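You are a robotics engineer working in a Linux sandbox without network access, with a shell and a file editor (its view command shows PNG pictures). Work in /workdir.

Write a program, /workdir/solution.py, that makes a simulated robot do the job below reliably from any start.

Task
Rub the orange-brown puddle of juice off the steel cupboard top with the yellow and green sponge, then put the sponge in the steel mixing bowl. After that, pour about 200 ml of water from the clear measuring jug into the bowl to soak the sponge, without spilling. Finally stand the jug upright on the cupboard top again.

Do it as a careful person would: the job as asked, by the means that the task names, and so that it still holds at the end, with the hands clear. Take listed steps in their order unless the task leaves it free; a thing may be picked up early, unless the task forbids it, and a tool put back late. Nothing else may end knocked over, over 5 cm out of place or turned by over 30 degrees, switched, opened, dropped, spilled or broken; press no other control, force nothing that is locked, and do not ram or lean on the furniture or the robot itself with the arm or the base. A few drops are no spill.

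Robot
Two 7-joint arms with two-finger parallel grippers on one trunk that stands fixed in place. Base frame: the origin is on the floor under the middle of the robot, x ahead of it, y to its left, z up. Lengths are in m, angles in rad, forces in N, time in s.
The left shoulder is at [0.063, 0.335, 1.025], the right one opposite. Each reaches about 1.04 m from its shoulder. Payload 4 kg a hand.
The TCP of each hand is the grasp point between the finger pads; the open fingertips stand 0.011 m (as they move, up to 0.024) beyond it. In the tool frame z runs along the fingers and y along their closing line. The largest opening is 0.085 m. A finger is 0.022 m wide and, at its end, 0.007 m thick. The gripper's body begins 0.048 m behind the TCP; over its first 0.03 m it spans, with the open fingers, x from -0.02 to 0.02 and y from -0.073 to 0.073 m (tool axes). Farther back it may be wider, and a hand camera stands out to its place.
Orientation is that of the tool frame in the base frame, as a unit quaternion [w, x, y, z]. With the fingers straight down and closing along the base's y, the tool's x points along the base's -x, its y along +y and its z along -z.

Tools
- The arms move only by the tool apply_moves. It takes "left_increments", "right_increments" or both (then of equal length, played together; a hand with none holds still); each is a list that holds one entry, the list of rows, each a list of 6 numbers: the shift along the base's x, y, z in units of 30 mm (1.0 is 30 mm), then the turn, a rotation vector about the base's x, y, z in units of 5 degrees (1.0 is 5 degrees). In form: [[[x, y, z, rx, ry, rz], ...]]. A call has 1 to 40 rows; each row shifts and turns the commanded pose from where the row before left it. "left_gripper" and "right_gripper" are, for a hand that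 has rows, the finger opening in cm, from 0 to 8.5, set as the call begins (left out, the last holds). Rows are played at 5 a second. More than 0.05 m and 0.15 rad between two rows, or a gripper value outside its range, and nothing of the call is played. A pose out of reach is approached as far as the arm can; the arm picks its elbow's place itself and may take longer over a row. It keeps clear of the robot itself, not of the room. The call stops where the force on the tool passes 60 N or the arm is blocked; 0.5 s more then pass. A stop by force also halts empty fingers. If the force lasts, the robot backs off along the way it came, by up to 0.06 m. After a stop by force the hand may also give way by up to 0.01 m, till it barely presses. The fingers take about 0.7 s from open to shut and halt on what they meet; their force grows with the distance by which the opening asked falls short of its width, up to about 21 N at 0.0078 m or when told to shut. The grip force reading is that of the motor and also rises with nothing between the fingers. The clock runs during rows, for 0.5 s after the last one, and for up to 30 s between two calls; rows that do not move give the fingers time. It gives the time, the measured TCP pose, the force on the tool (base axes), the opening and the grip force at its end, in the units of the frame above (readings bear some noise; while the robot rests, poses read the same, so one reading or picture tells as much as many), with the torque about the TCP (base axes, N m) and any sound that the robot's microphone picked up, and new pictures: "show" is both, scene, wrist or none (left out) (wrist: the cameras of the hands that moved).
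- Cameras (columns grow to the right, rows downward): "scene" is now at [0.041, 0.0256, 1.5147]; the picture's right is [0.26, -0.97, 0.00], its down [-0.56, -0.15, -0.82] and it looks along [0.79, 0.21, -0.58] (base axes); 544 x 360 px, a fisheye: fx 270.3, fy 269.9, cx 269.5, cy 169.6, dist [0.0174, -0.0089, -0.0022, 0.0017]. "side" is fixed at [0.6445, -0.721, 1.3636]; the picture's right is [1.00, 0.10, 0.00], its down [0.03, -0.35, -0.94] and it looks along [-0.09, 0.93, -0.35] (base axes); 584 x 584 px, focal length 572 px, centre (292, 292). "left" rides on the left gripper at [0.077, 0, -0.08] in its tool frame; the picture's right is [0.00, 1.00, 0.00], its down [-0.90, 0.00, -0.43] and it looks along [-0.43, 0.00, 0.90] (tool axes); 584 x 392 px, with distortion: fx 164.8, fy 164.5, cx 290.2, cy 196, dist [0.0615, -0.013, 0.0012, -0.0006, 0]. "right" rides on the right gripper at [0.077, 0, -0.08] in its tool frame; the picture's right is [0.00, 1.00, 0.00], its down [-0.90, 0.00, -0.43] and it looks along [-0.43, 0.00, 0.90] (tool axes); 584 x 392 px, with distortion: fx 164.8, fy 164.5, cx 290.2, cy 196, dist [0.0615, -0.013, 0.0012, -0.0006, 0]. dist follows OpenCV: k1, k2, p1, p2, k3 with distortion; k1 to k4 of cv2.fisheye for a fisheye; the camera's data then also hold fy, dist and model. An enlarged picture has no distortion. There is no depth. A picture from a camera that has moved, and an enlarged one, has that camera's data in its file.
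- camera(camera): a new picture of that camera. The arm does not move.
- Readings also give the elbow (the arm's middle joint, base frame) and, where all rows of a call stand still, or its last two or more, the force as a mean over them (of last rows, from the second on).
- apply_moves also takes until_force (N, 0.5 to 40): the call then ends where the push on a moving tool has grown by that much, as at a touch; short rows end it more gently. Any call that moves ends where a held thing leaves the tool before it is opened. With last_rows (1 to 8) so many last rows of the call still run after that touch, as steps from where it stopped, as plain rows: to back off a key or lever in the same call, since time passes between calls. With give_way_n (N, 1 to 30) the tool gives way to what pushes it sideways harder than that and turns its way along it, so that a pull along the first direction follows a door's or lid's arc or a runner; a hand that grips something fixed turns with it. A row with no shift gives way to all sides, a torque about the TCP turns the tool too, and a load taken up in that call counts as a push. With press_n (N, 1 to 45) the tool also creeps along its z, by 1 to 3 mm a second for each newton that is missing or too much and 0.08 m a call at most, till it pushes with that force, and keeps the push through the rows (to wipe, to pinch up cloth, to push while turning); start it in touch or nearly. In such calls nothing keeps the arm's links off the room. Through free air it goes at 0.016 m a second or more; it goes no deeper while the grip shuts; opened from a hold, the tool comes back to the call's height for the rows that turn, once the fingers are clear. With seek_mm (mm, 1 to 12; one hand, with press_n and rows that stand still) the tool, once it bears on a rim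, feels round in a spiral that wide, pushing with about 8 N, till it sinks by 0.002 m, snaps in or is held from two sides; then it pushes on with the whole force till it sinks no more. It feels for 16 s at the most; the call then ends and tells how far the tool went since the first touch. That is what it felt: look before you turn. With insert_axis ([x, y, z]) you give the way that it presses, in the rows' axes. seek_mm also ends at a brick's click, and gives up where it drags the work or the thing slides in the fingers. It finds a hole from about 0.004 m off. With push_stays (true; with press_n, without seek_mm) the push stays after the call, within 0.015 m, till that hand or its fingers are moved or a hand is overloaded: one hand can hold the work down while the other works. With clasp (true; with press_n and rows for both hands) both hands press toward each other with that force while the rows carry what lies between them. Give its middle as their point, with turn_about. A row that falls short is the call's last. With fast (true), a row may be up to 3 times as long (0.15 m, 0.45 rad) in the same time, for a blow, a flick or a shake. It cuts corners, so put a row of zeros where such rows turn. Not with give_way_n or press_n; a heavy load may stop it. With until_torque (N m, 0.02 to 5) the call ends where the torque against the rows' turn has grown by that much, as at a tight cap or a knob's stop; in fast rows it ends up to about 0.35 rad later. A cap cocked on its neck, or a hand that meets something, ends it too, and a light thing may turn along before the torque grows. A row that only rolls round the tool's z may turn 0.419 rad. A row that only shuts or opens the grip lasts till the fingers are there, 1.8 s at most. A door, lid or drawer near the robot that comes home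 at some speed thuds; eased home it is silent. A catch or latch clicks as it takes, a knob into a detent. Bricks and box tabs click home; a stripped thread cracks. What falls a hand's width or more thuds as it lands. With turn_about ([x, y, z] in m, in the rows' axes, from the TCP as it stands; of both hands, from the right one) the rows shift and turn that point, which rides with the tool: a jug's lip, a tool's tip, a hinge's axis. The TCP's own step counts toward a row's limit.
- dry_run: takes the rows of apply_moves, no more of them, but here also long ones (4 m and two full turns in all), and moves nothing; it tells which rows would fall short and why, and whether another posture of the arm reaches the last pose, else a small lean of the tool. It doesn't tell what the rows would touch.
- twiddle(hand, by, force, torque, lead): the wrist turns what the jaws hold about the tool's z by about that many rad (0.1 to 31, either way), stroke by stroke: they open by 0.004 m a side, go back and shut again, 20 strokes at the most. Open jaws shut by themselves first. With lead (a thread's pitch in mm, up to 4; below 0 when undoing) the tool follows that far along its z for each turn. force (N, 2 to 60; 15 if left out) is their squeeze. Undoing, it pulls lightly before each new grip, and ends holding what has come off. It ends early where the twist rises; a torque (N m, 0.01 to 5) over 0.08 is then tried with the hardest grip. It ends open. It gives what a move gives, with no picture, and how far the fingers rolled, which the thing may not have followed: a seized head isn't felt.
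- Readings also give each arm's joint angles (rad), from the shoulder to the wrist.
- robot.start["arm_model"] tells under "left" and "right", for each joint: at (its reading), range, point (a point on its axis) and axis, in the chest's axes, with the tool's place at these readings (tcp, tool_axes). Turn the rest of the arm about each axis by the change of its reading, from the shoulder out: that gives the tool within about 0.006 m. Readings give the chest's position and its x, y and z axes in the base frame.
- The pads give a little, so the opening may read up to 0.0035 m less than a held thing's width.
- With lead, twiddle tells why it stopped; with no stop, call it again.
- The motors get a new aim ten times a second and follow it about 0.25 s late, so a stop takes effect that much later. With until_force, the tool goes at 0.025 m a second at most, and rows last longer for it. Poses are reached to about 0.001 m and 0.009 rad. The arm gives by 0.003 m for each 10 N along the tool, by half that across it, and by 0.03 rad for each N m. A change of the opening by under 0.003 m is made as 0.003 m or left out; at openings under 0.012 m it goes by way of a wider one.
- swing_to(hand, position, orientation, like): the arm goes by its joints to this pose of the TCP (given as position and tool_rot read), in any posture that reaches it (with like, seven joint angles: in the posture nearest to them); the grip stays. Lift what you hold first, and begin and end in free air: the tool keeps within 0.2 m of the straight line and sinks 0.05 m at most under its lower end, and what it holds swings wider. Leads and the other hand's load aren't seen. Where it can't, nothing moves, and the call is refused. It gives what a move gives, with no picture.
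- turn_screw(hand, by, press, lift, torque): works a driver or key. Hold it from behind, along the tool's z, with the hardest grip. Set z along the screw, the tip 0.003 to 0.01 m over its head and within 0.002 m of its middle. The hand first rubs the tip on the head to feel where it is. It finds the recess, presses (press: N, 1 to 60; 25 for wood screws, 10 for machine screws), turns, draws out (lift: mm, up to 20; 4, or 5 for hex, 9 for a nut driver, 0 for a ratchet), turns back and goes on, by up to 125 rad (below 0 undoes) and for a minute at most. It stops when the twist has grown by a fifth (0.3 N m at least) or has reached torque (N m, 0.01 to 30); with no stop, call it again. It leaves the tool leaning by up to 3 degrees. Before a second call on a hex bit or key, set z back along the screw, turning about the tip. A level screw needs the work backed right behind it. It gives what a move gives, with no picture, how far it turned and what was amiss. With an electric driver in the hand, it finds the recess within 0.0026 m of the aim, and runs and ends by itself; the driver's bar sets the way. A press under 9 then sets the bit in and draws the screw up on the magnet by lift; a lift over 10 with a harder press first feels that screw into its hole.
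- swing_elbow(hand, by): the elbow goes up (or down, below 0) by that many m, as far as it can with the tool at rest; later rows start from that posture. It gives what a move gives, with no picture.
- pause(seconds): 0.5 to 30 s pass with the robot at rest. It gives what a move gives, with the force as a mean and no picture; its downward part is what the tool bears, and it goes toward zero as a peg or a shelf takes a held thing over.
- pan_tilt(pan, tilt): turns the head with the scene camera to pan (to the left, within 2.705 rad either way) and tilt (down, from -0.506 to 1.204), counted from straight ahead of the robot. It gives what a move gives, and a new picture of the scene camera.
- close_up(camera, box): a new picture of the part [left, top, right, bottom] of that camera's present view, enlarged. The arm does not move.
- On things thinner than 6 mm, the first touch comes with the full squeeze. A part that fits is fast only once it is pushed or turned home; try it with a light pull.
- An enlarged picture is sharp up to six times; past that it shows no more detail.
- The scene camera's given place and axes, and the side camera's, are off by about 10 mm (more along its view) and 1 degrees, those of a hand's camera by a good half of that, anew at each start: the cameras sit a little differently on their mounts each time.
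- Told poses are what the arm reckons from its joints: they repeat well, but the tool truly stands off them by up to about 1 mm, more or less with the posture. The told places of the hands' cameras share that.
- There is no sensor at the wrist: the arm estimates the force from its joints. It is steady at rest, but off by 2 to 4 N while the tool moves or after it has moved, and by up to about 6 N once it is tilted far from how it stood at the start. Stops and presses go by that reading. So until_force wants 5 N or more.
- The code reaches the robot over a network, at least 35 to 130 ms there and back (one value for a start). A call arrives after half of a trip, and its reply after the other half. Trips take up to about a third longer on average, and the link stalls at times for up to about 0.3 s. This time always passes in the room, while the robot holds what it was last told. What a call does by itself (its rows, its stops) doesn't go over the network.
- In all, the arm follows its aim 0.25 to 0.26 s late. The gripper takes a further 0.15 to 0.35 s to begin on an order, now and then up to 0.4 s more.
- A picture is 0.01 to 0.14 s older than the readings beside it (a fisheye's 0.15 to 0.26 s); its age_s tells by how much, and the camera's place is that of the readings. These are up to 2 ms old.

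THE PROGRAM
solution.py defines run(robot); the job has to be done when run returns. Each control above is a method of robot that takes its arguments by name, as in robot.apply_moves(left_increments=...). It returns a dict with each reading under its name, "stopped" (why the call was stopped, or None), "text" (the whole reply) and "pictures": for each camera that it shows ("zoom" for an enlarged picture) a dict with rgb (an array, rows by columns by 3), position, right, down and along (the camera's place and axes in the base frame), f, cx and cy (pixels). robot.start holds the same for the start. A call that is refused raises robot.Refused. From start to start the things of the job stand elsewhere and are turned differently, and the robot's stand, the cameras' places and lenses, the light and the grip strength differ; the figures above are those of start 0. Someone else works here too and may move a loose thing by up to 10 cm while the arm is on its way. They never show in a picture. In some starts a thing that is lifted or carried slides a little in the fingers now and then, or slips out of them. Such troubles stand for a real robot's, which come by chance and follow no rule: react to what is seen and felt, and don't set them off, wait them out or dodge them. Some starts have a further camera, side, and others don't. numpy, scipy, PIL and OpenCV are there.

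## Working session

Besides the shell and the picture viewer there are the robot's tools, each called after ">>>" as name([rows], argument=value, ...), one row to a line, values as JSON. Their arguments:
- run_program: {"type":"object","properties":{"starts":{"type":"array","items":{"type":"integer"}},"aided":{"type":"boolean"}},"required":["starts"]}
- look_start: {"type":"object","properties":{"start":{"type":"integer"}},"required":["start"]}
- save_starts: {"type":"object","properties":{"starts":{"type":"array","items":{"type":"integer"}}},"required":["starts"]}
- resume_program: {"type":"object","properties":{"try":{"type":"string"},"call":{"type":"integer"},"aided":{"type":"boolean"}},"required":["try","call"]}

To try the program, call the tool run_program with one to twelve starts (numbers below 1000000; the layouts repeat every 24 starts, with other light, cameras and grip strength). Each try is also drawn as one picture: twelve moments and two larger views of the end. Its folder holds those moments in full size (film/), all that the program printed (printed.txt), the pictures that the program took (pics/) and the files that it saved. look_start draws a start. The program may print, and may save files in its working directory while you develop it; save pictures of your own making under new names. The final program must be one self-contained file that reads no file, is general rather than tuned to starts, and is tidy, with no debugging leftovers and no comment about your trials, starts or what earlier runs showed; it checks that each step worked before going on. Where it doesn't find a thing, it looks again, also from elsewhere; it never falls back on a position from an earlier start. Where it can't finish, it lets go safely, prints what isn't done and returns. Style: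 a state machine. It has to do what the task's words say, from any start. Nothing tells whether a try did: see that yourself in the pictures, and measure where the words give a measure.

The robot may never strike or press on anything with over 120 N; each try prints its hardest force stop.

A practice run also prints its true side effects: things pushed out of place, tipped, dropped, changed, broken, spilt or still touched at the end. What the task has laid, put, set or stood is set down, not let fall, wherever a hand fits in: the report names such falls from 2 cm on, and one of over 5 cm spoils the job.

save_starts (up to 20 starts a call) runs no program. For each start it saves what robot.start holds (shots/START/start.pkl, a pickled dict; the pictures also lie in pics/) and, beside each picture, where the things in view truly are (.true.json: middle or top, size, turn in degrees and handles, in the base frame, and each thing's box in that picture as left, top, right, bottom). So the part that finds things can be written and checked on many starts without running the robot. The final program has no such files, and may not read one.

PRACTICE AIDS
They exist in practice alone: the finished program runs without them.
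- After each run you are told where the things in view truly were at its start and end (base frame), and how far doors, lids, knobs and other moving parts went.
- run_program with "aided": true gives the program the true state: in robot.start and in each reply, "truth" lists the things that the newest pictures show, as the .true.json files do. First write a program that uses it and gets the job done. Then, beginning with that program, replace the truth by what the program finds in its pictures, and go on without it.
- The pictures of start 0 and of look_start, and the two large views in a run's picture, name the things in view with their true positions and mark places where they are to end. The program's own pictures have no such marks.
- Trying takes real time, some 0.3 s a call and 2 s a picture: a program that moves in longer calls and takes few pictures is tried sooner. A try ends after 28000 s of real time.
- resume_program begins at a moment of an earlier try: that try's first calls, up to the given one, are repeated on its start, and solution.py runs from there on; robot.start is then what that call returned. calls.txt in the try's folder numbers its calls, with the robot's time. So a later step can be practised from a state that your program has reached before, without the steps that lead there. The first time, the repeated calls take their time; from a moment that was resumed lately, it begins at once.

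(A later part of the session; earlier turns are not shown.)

View /workdir/v/wiped_061.png

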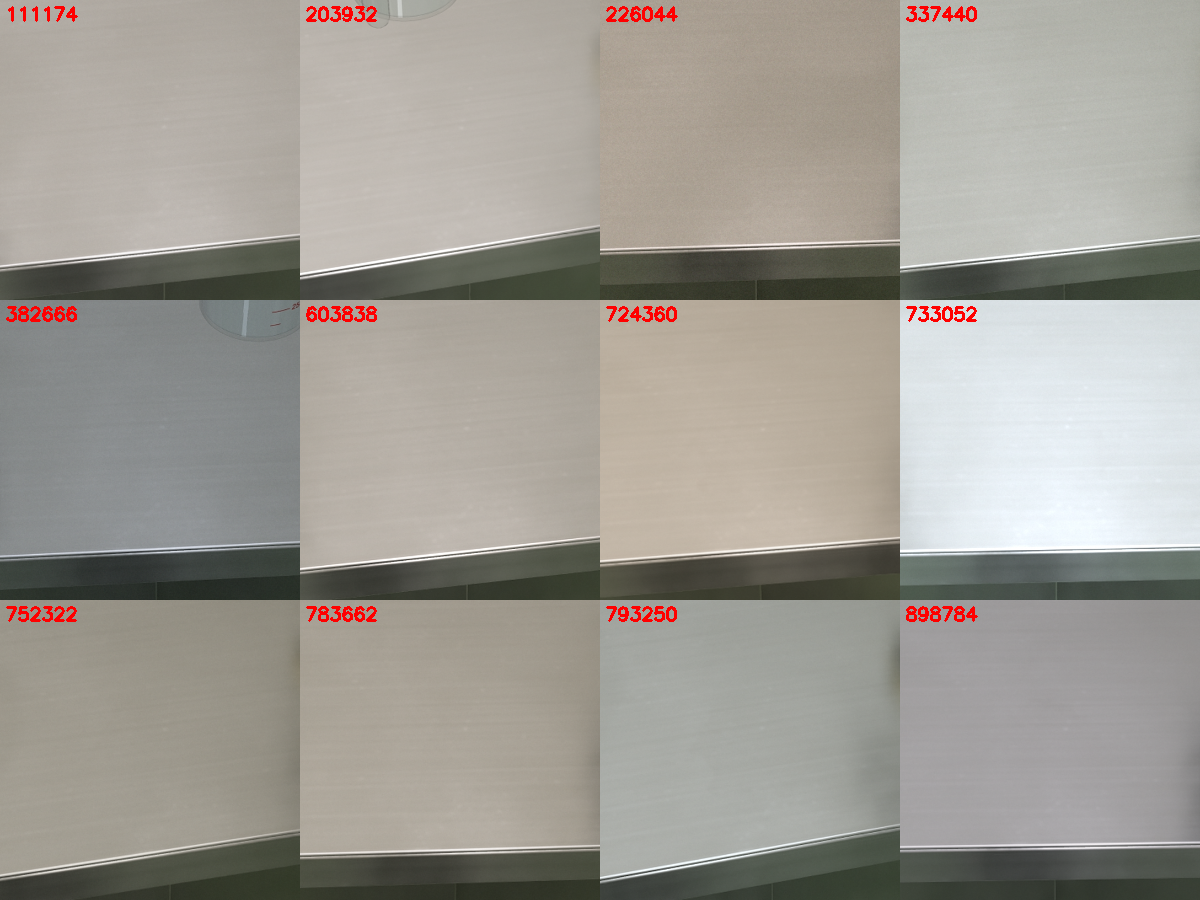

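View /workdir/v/ends_061.png

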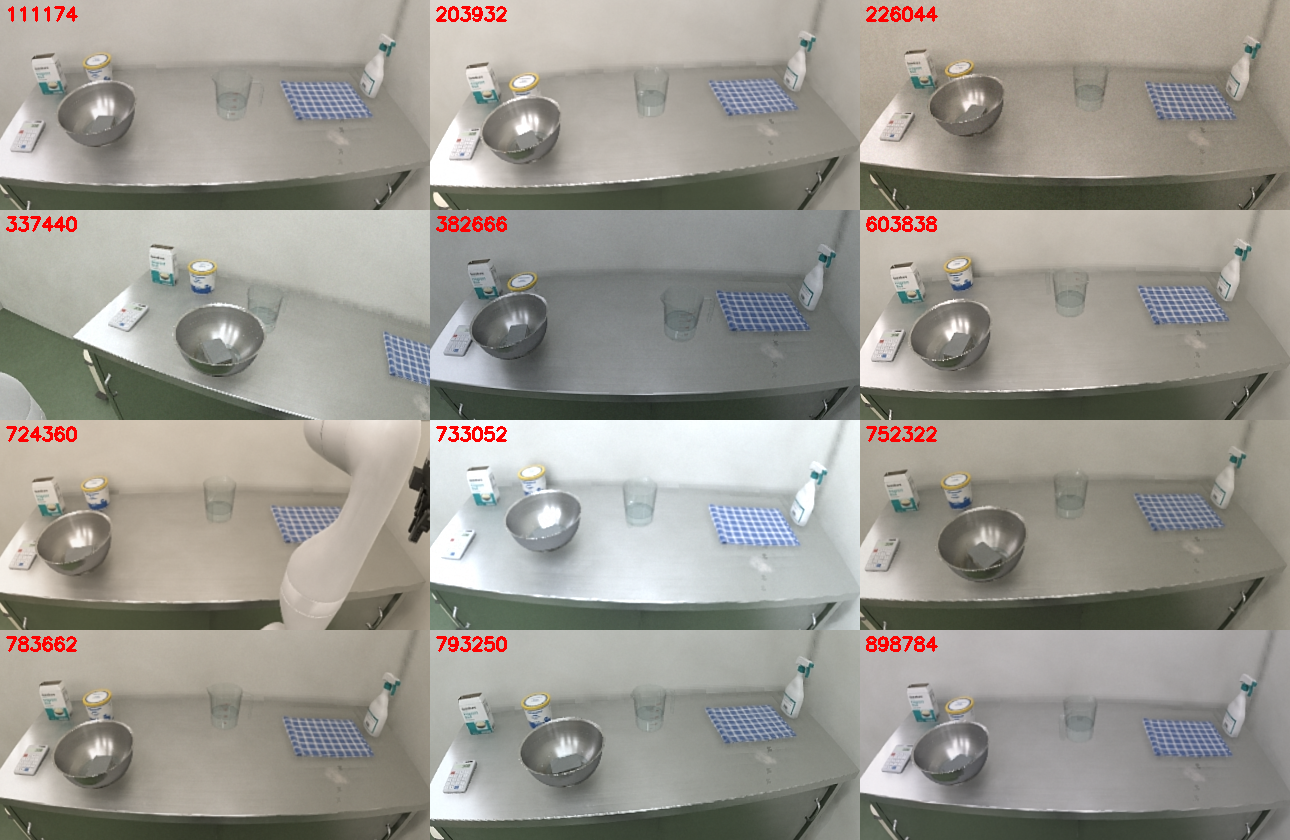

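View /workdir/v/wiped_062.png

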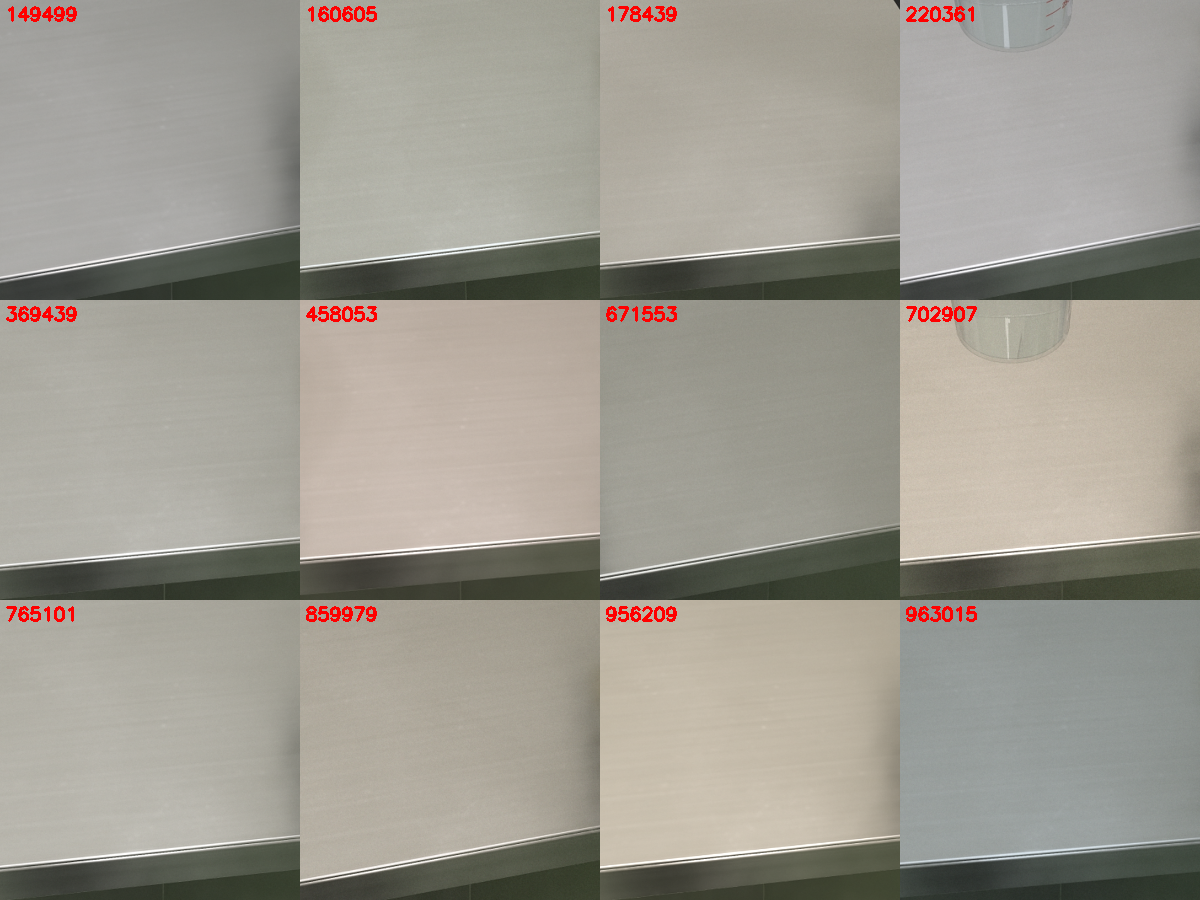

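View /workdir/v/ends_062.png

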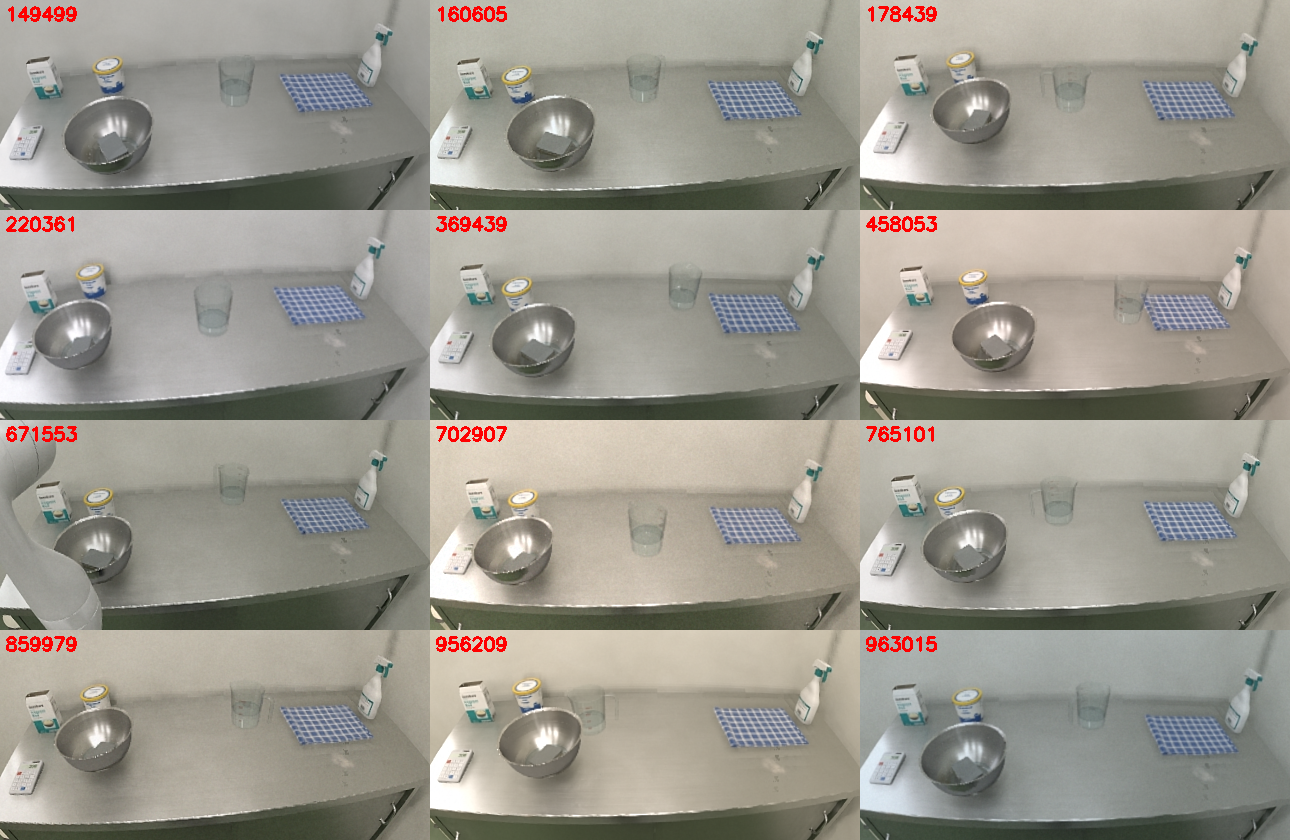

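View /workdir/v/wet.png

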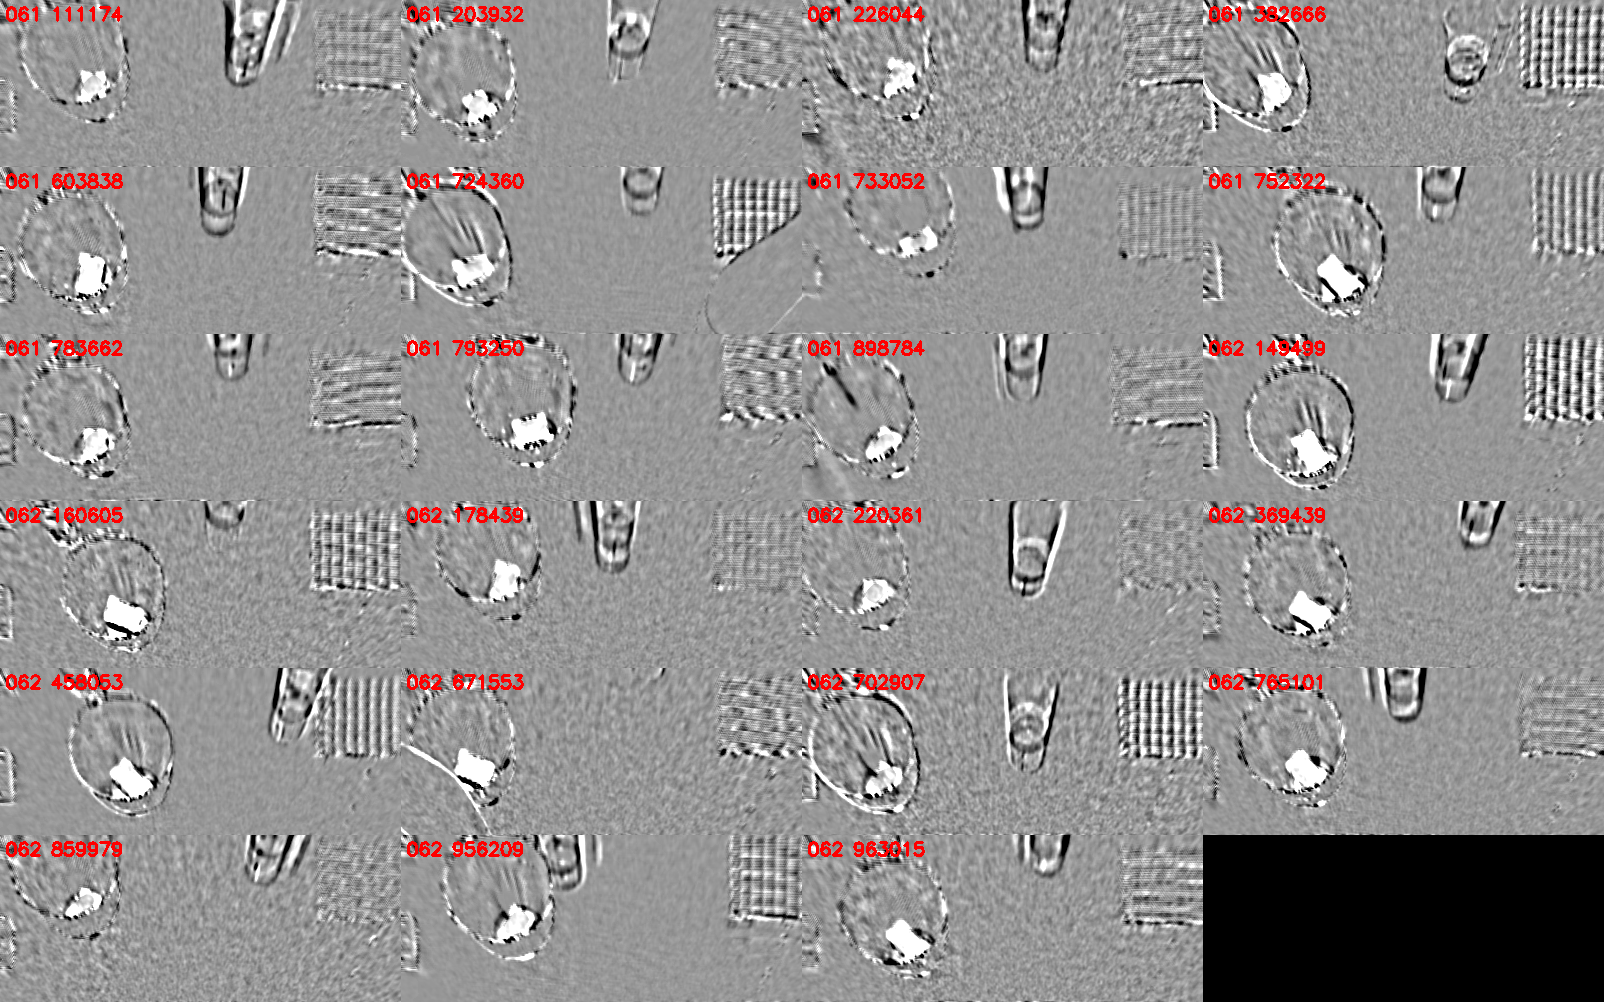

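```bash
cd /workdir && cat runs/061_start337440/printed.txt; ls runs/061_start337440 runs/061_start337440/film; ls runs/061_start337440/pics | tail -8; for r in 051 060 061 062; do for d in runs/${r}_start*; do echo -n "$(basename $d): "; tail -n 2 $d/printed.txt | tr '\n' '|'; echo; done; done
```

```text
Poured about 198 ml.
runs/061_start337440:
calls.txt
film
film.png
pics
printed.txt
solution.py

runs/061_start337440/film:
00_0s.png
01_23s.png
02_30s.png
03_46s.png
04_69s.png
05_93s.png
06_118s.png
07_146s.png
08_180s.png
09_232s.png
10_283s.png
11_295s.png
152_zoom.json
152_zoom.png
153_zoom.json
153_zoom.png
154_scene.json
154_scene.png
155_zoom.json
155_zoom.png
051_start263273: Poured about 198 ml.|
051_start264241: Poured about 201 ml.|
051_start288131: Poured about 213 ml.|
051_start312056: Poured about 202 ml.|
051_start315216: Poured about 205 ml.|
051_start324500: Poured about 200 ml.|
051_start331839: Poured about 192 ml.|
051_start341306: Poured about 209 ml.|
051_start457423: Poured about 205 ml.|
051_start495734: Poured about 208 ml.|
051_start605155: Poured about 191 ml.|
051_start850528: Poured about 204 ml.|
060_start258130: Poured about 203 ml.|
060_start329949: Poured about 210 ml.|
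060_start345085: Poured about 220 ml.|
060_start367294: Poured about 192 ml.|
060_start398567: Poured about 196 ml.|
060_start553110: Poured about 193 ml.|
060_start633317: Poured about 204 ml.|
060_start778492: Poured about 205 ml.|
060_start787593: Poured about 209 ml.|
060_start81387: Poured about 192 ml.|
060_start854436: grip_jug: no way to take the jug's handle|Poured about 195 ml.|
060_start953658: Poured about 202 ml.|
061_start111174: Poured about 187 ml.|
061_start203932: Poured about 203 ml.|
061_start226044: Poured about 209 ml.|
061_start337440: Poured about 198 ml.|
061_start382666: Poured about 199 ml.|
061_start603838: Poured about 210 ml.|
061_start724360: Poured about 194 ml.|
061_start733052: Poured about 212 ml.|
061_start752322: Poured about 196 ml.|
061_start783662: Poured about 197 ml.|
061_start793250: Poured about 189 ml.|
061_start898784: Poured about 201 ml.|
062_start149499: Poured about 202 ml.|
062_start160605: Poured about 196 ml.|
062_start178439: Poured about 190 ml.|
062_start220361: Poured about 201 ml.|
062_start369439: Poured about 202 ml.|
062_start458053: Poured about 212 ml.|
062_start671553: Poured about 197 ml.|
062_start702907: Poured about 194 ml.|
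062_start765101: Poured about 198 ml.|
062_start859979: Poured about 195 ml.|
062_start956209: Poured about 190 ml.|
062_start963015: Poured about 200 ml.|
```

View /workdir/runs/061_start337440/film.png

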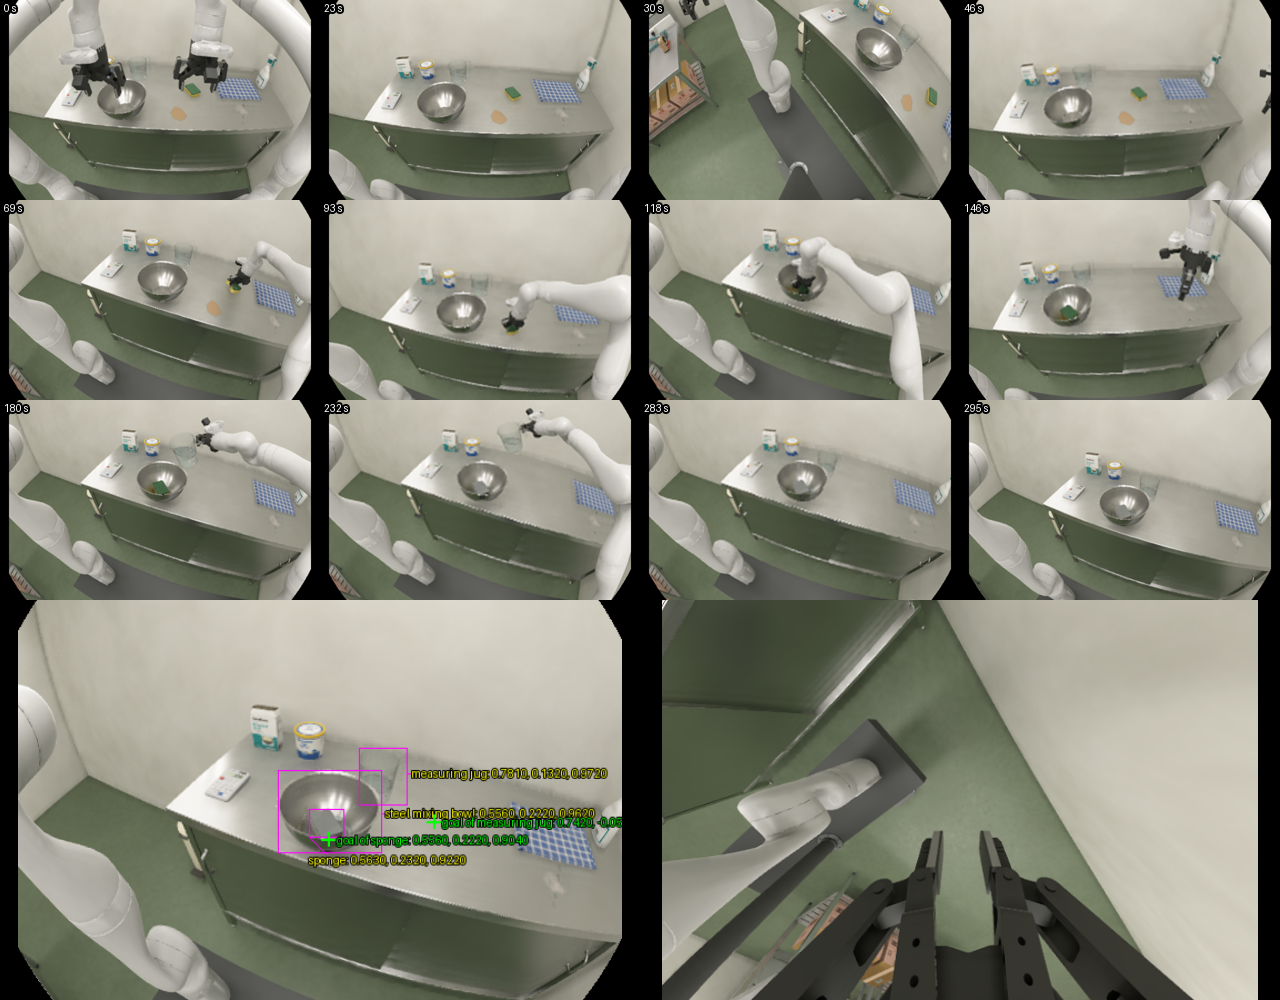

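```bash
cd /workdir && cmp solution.py runs/062_start963015/solution.py && cmp solution.py runs/051_start263273/solution.py && echo "final file is the tested one" && python -m py_compile solution.py && grep -nE "open\(|np\.load|pickle|imread|truth" solution.py | head
```

```text
final file is the tested one
```

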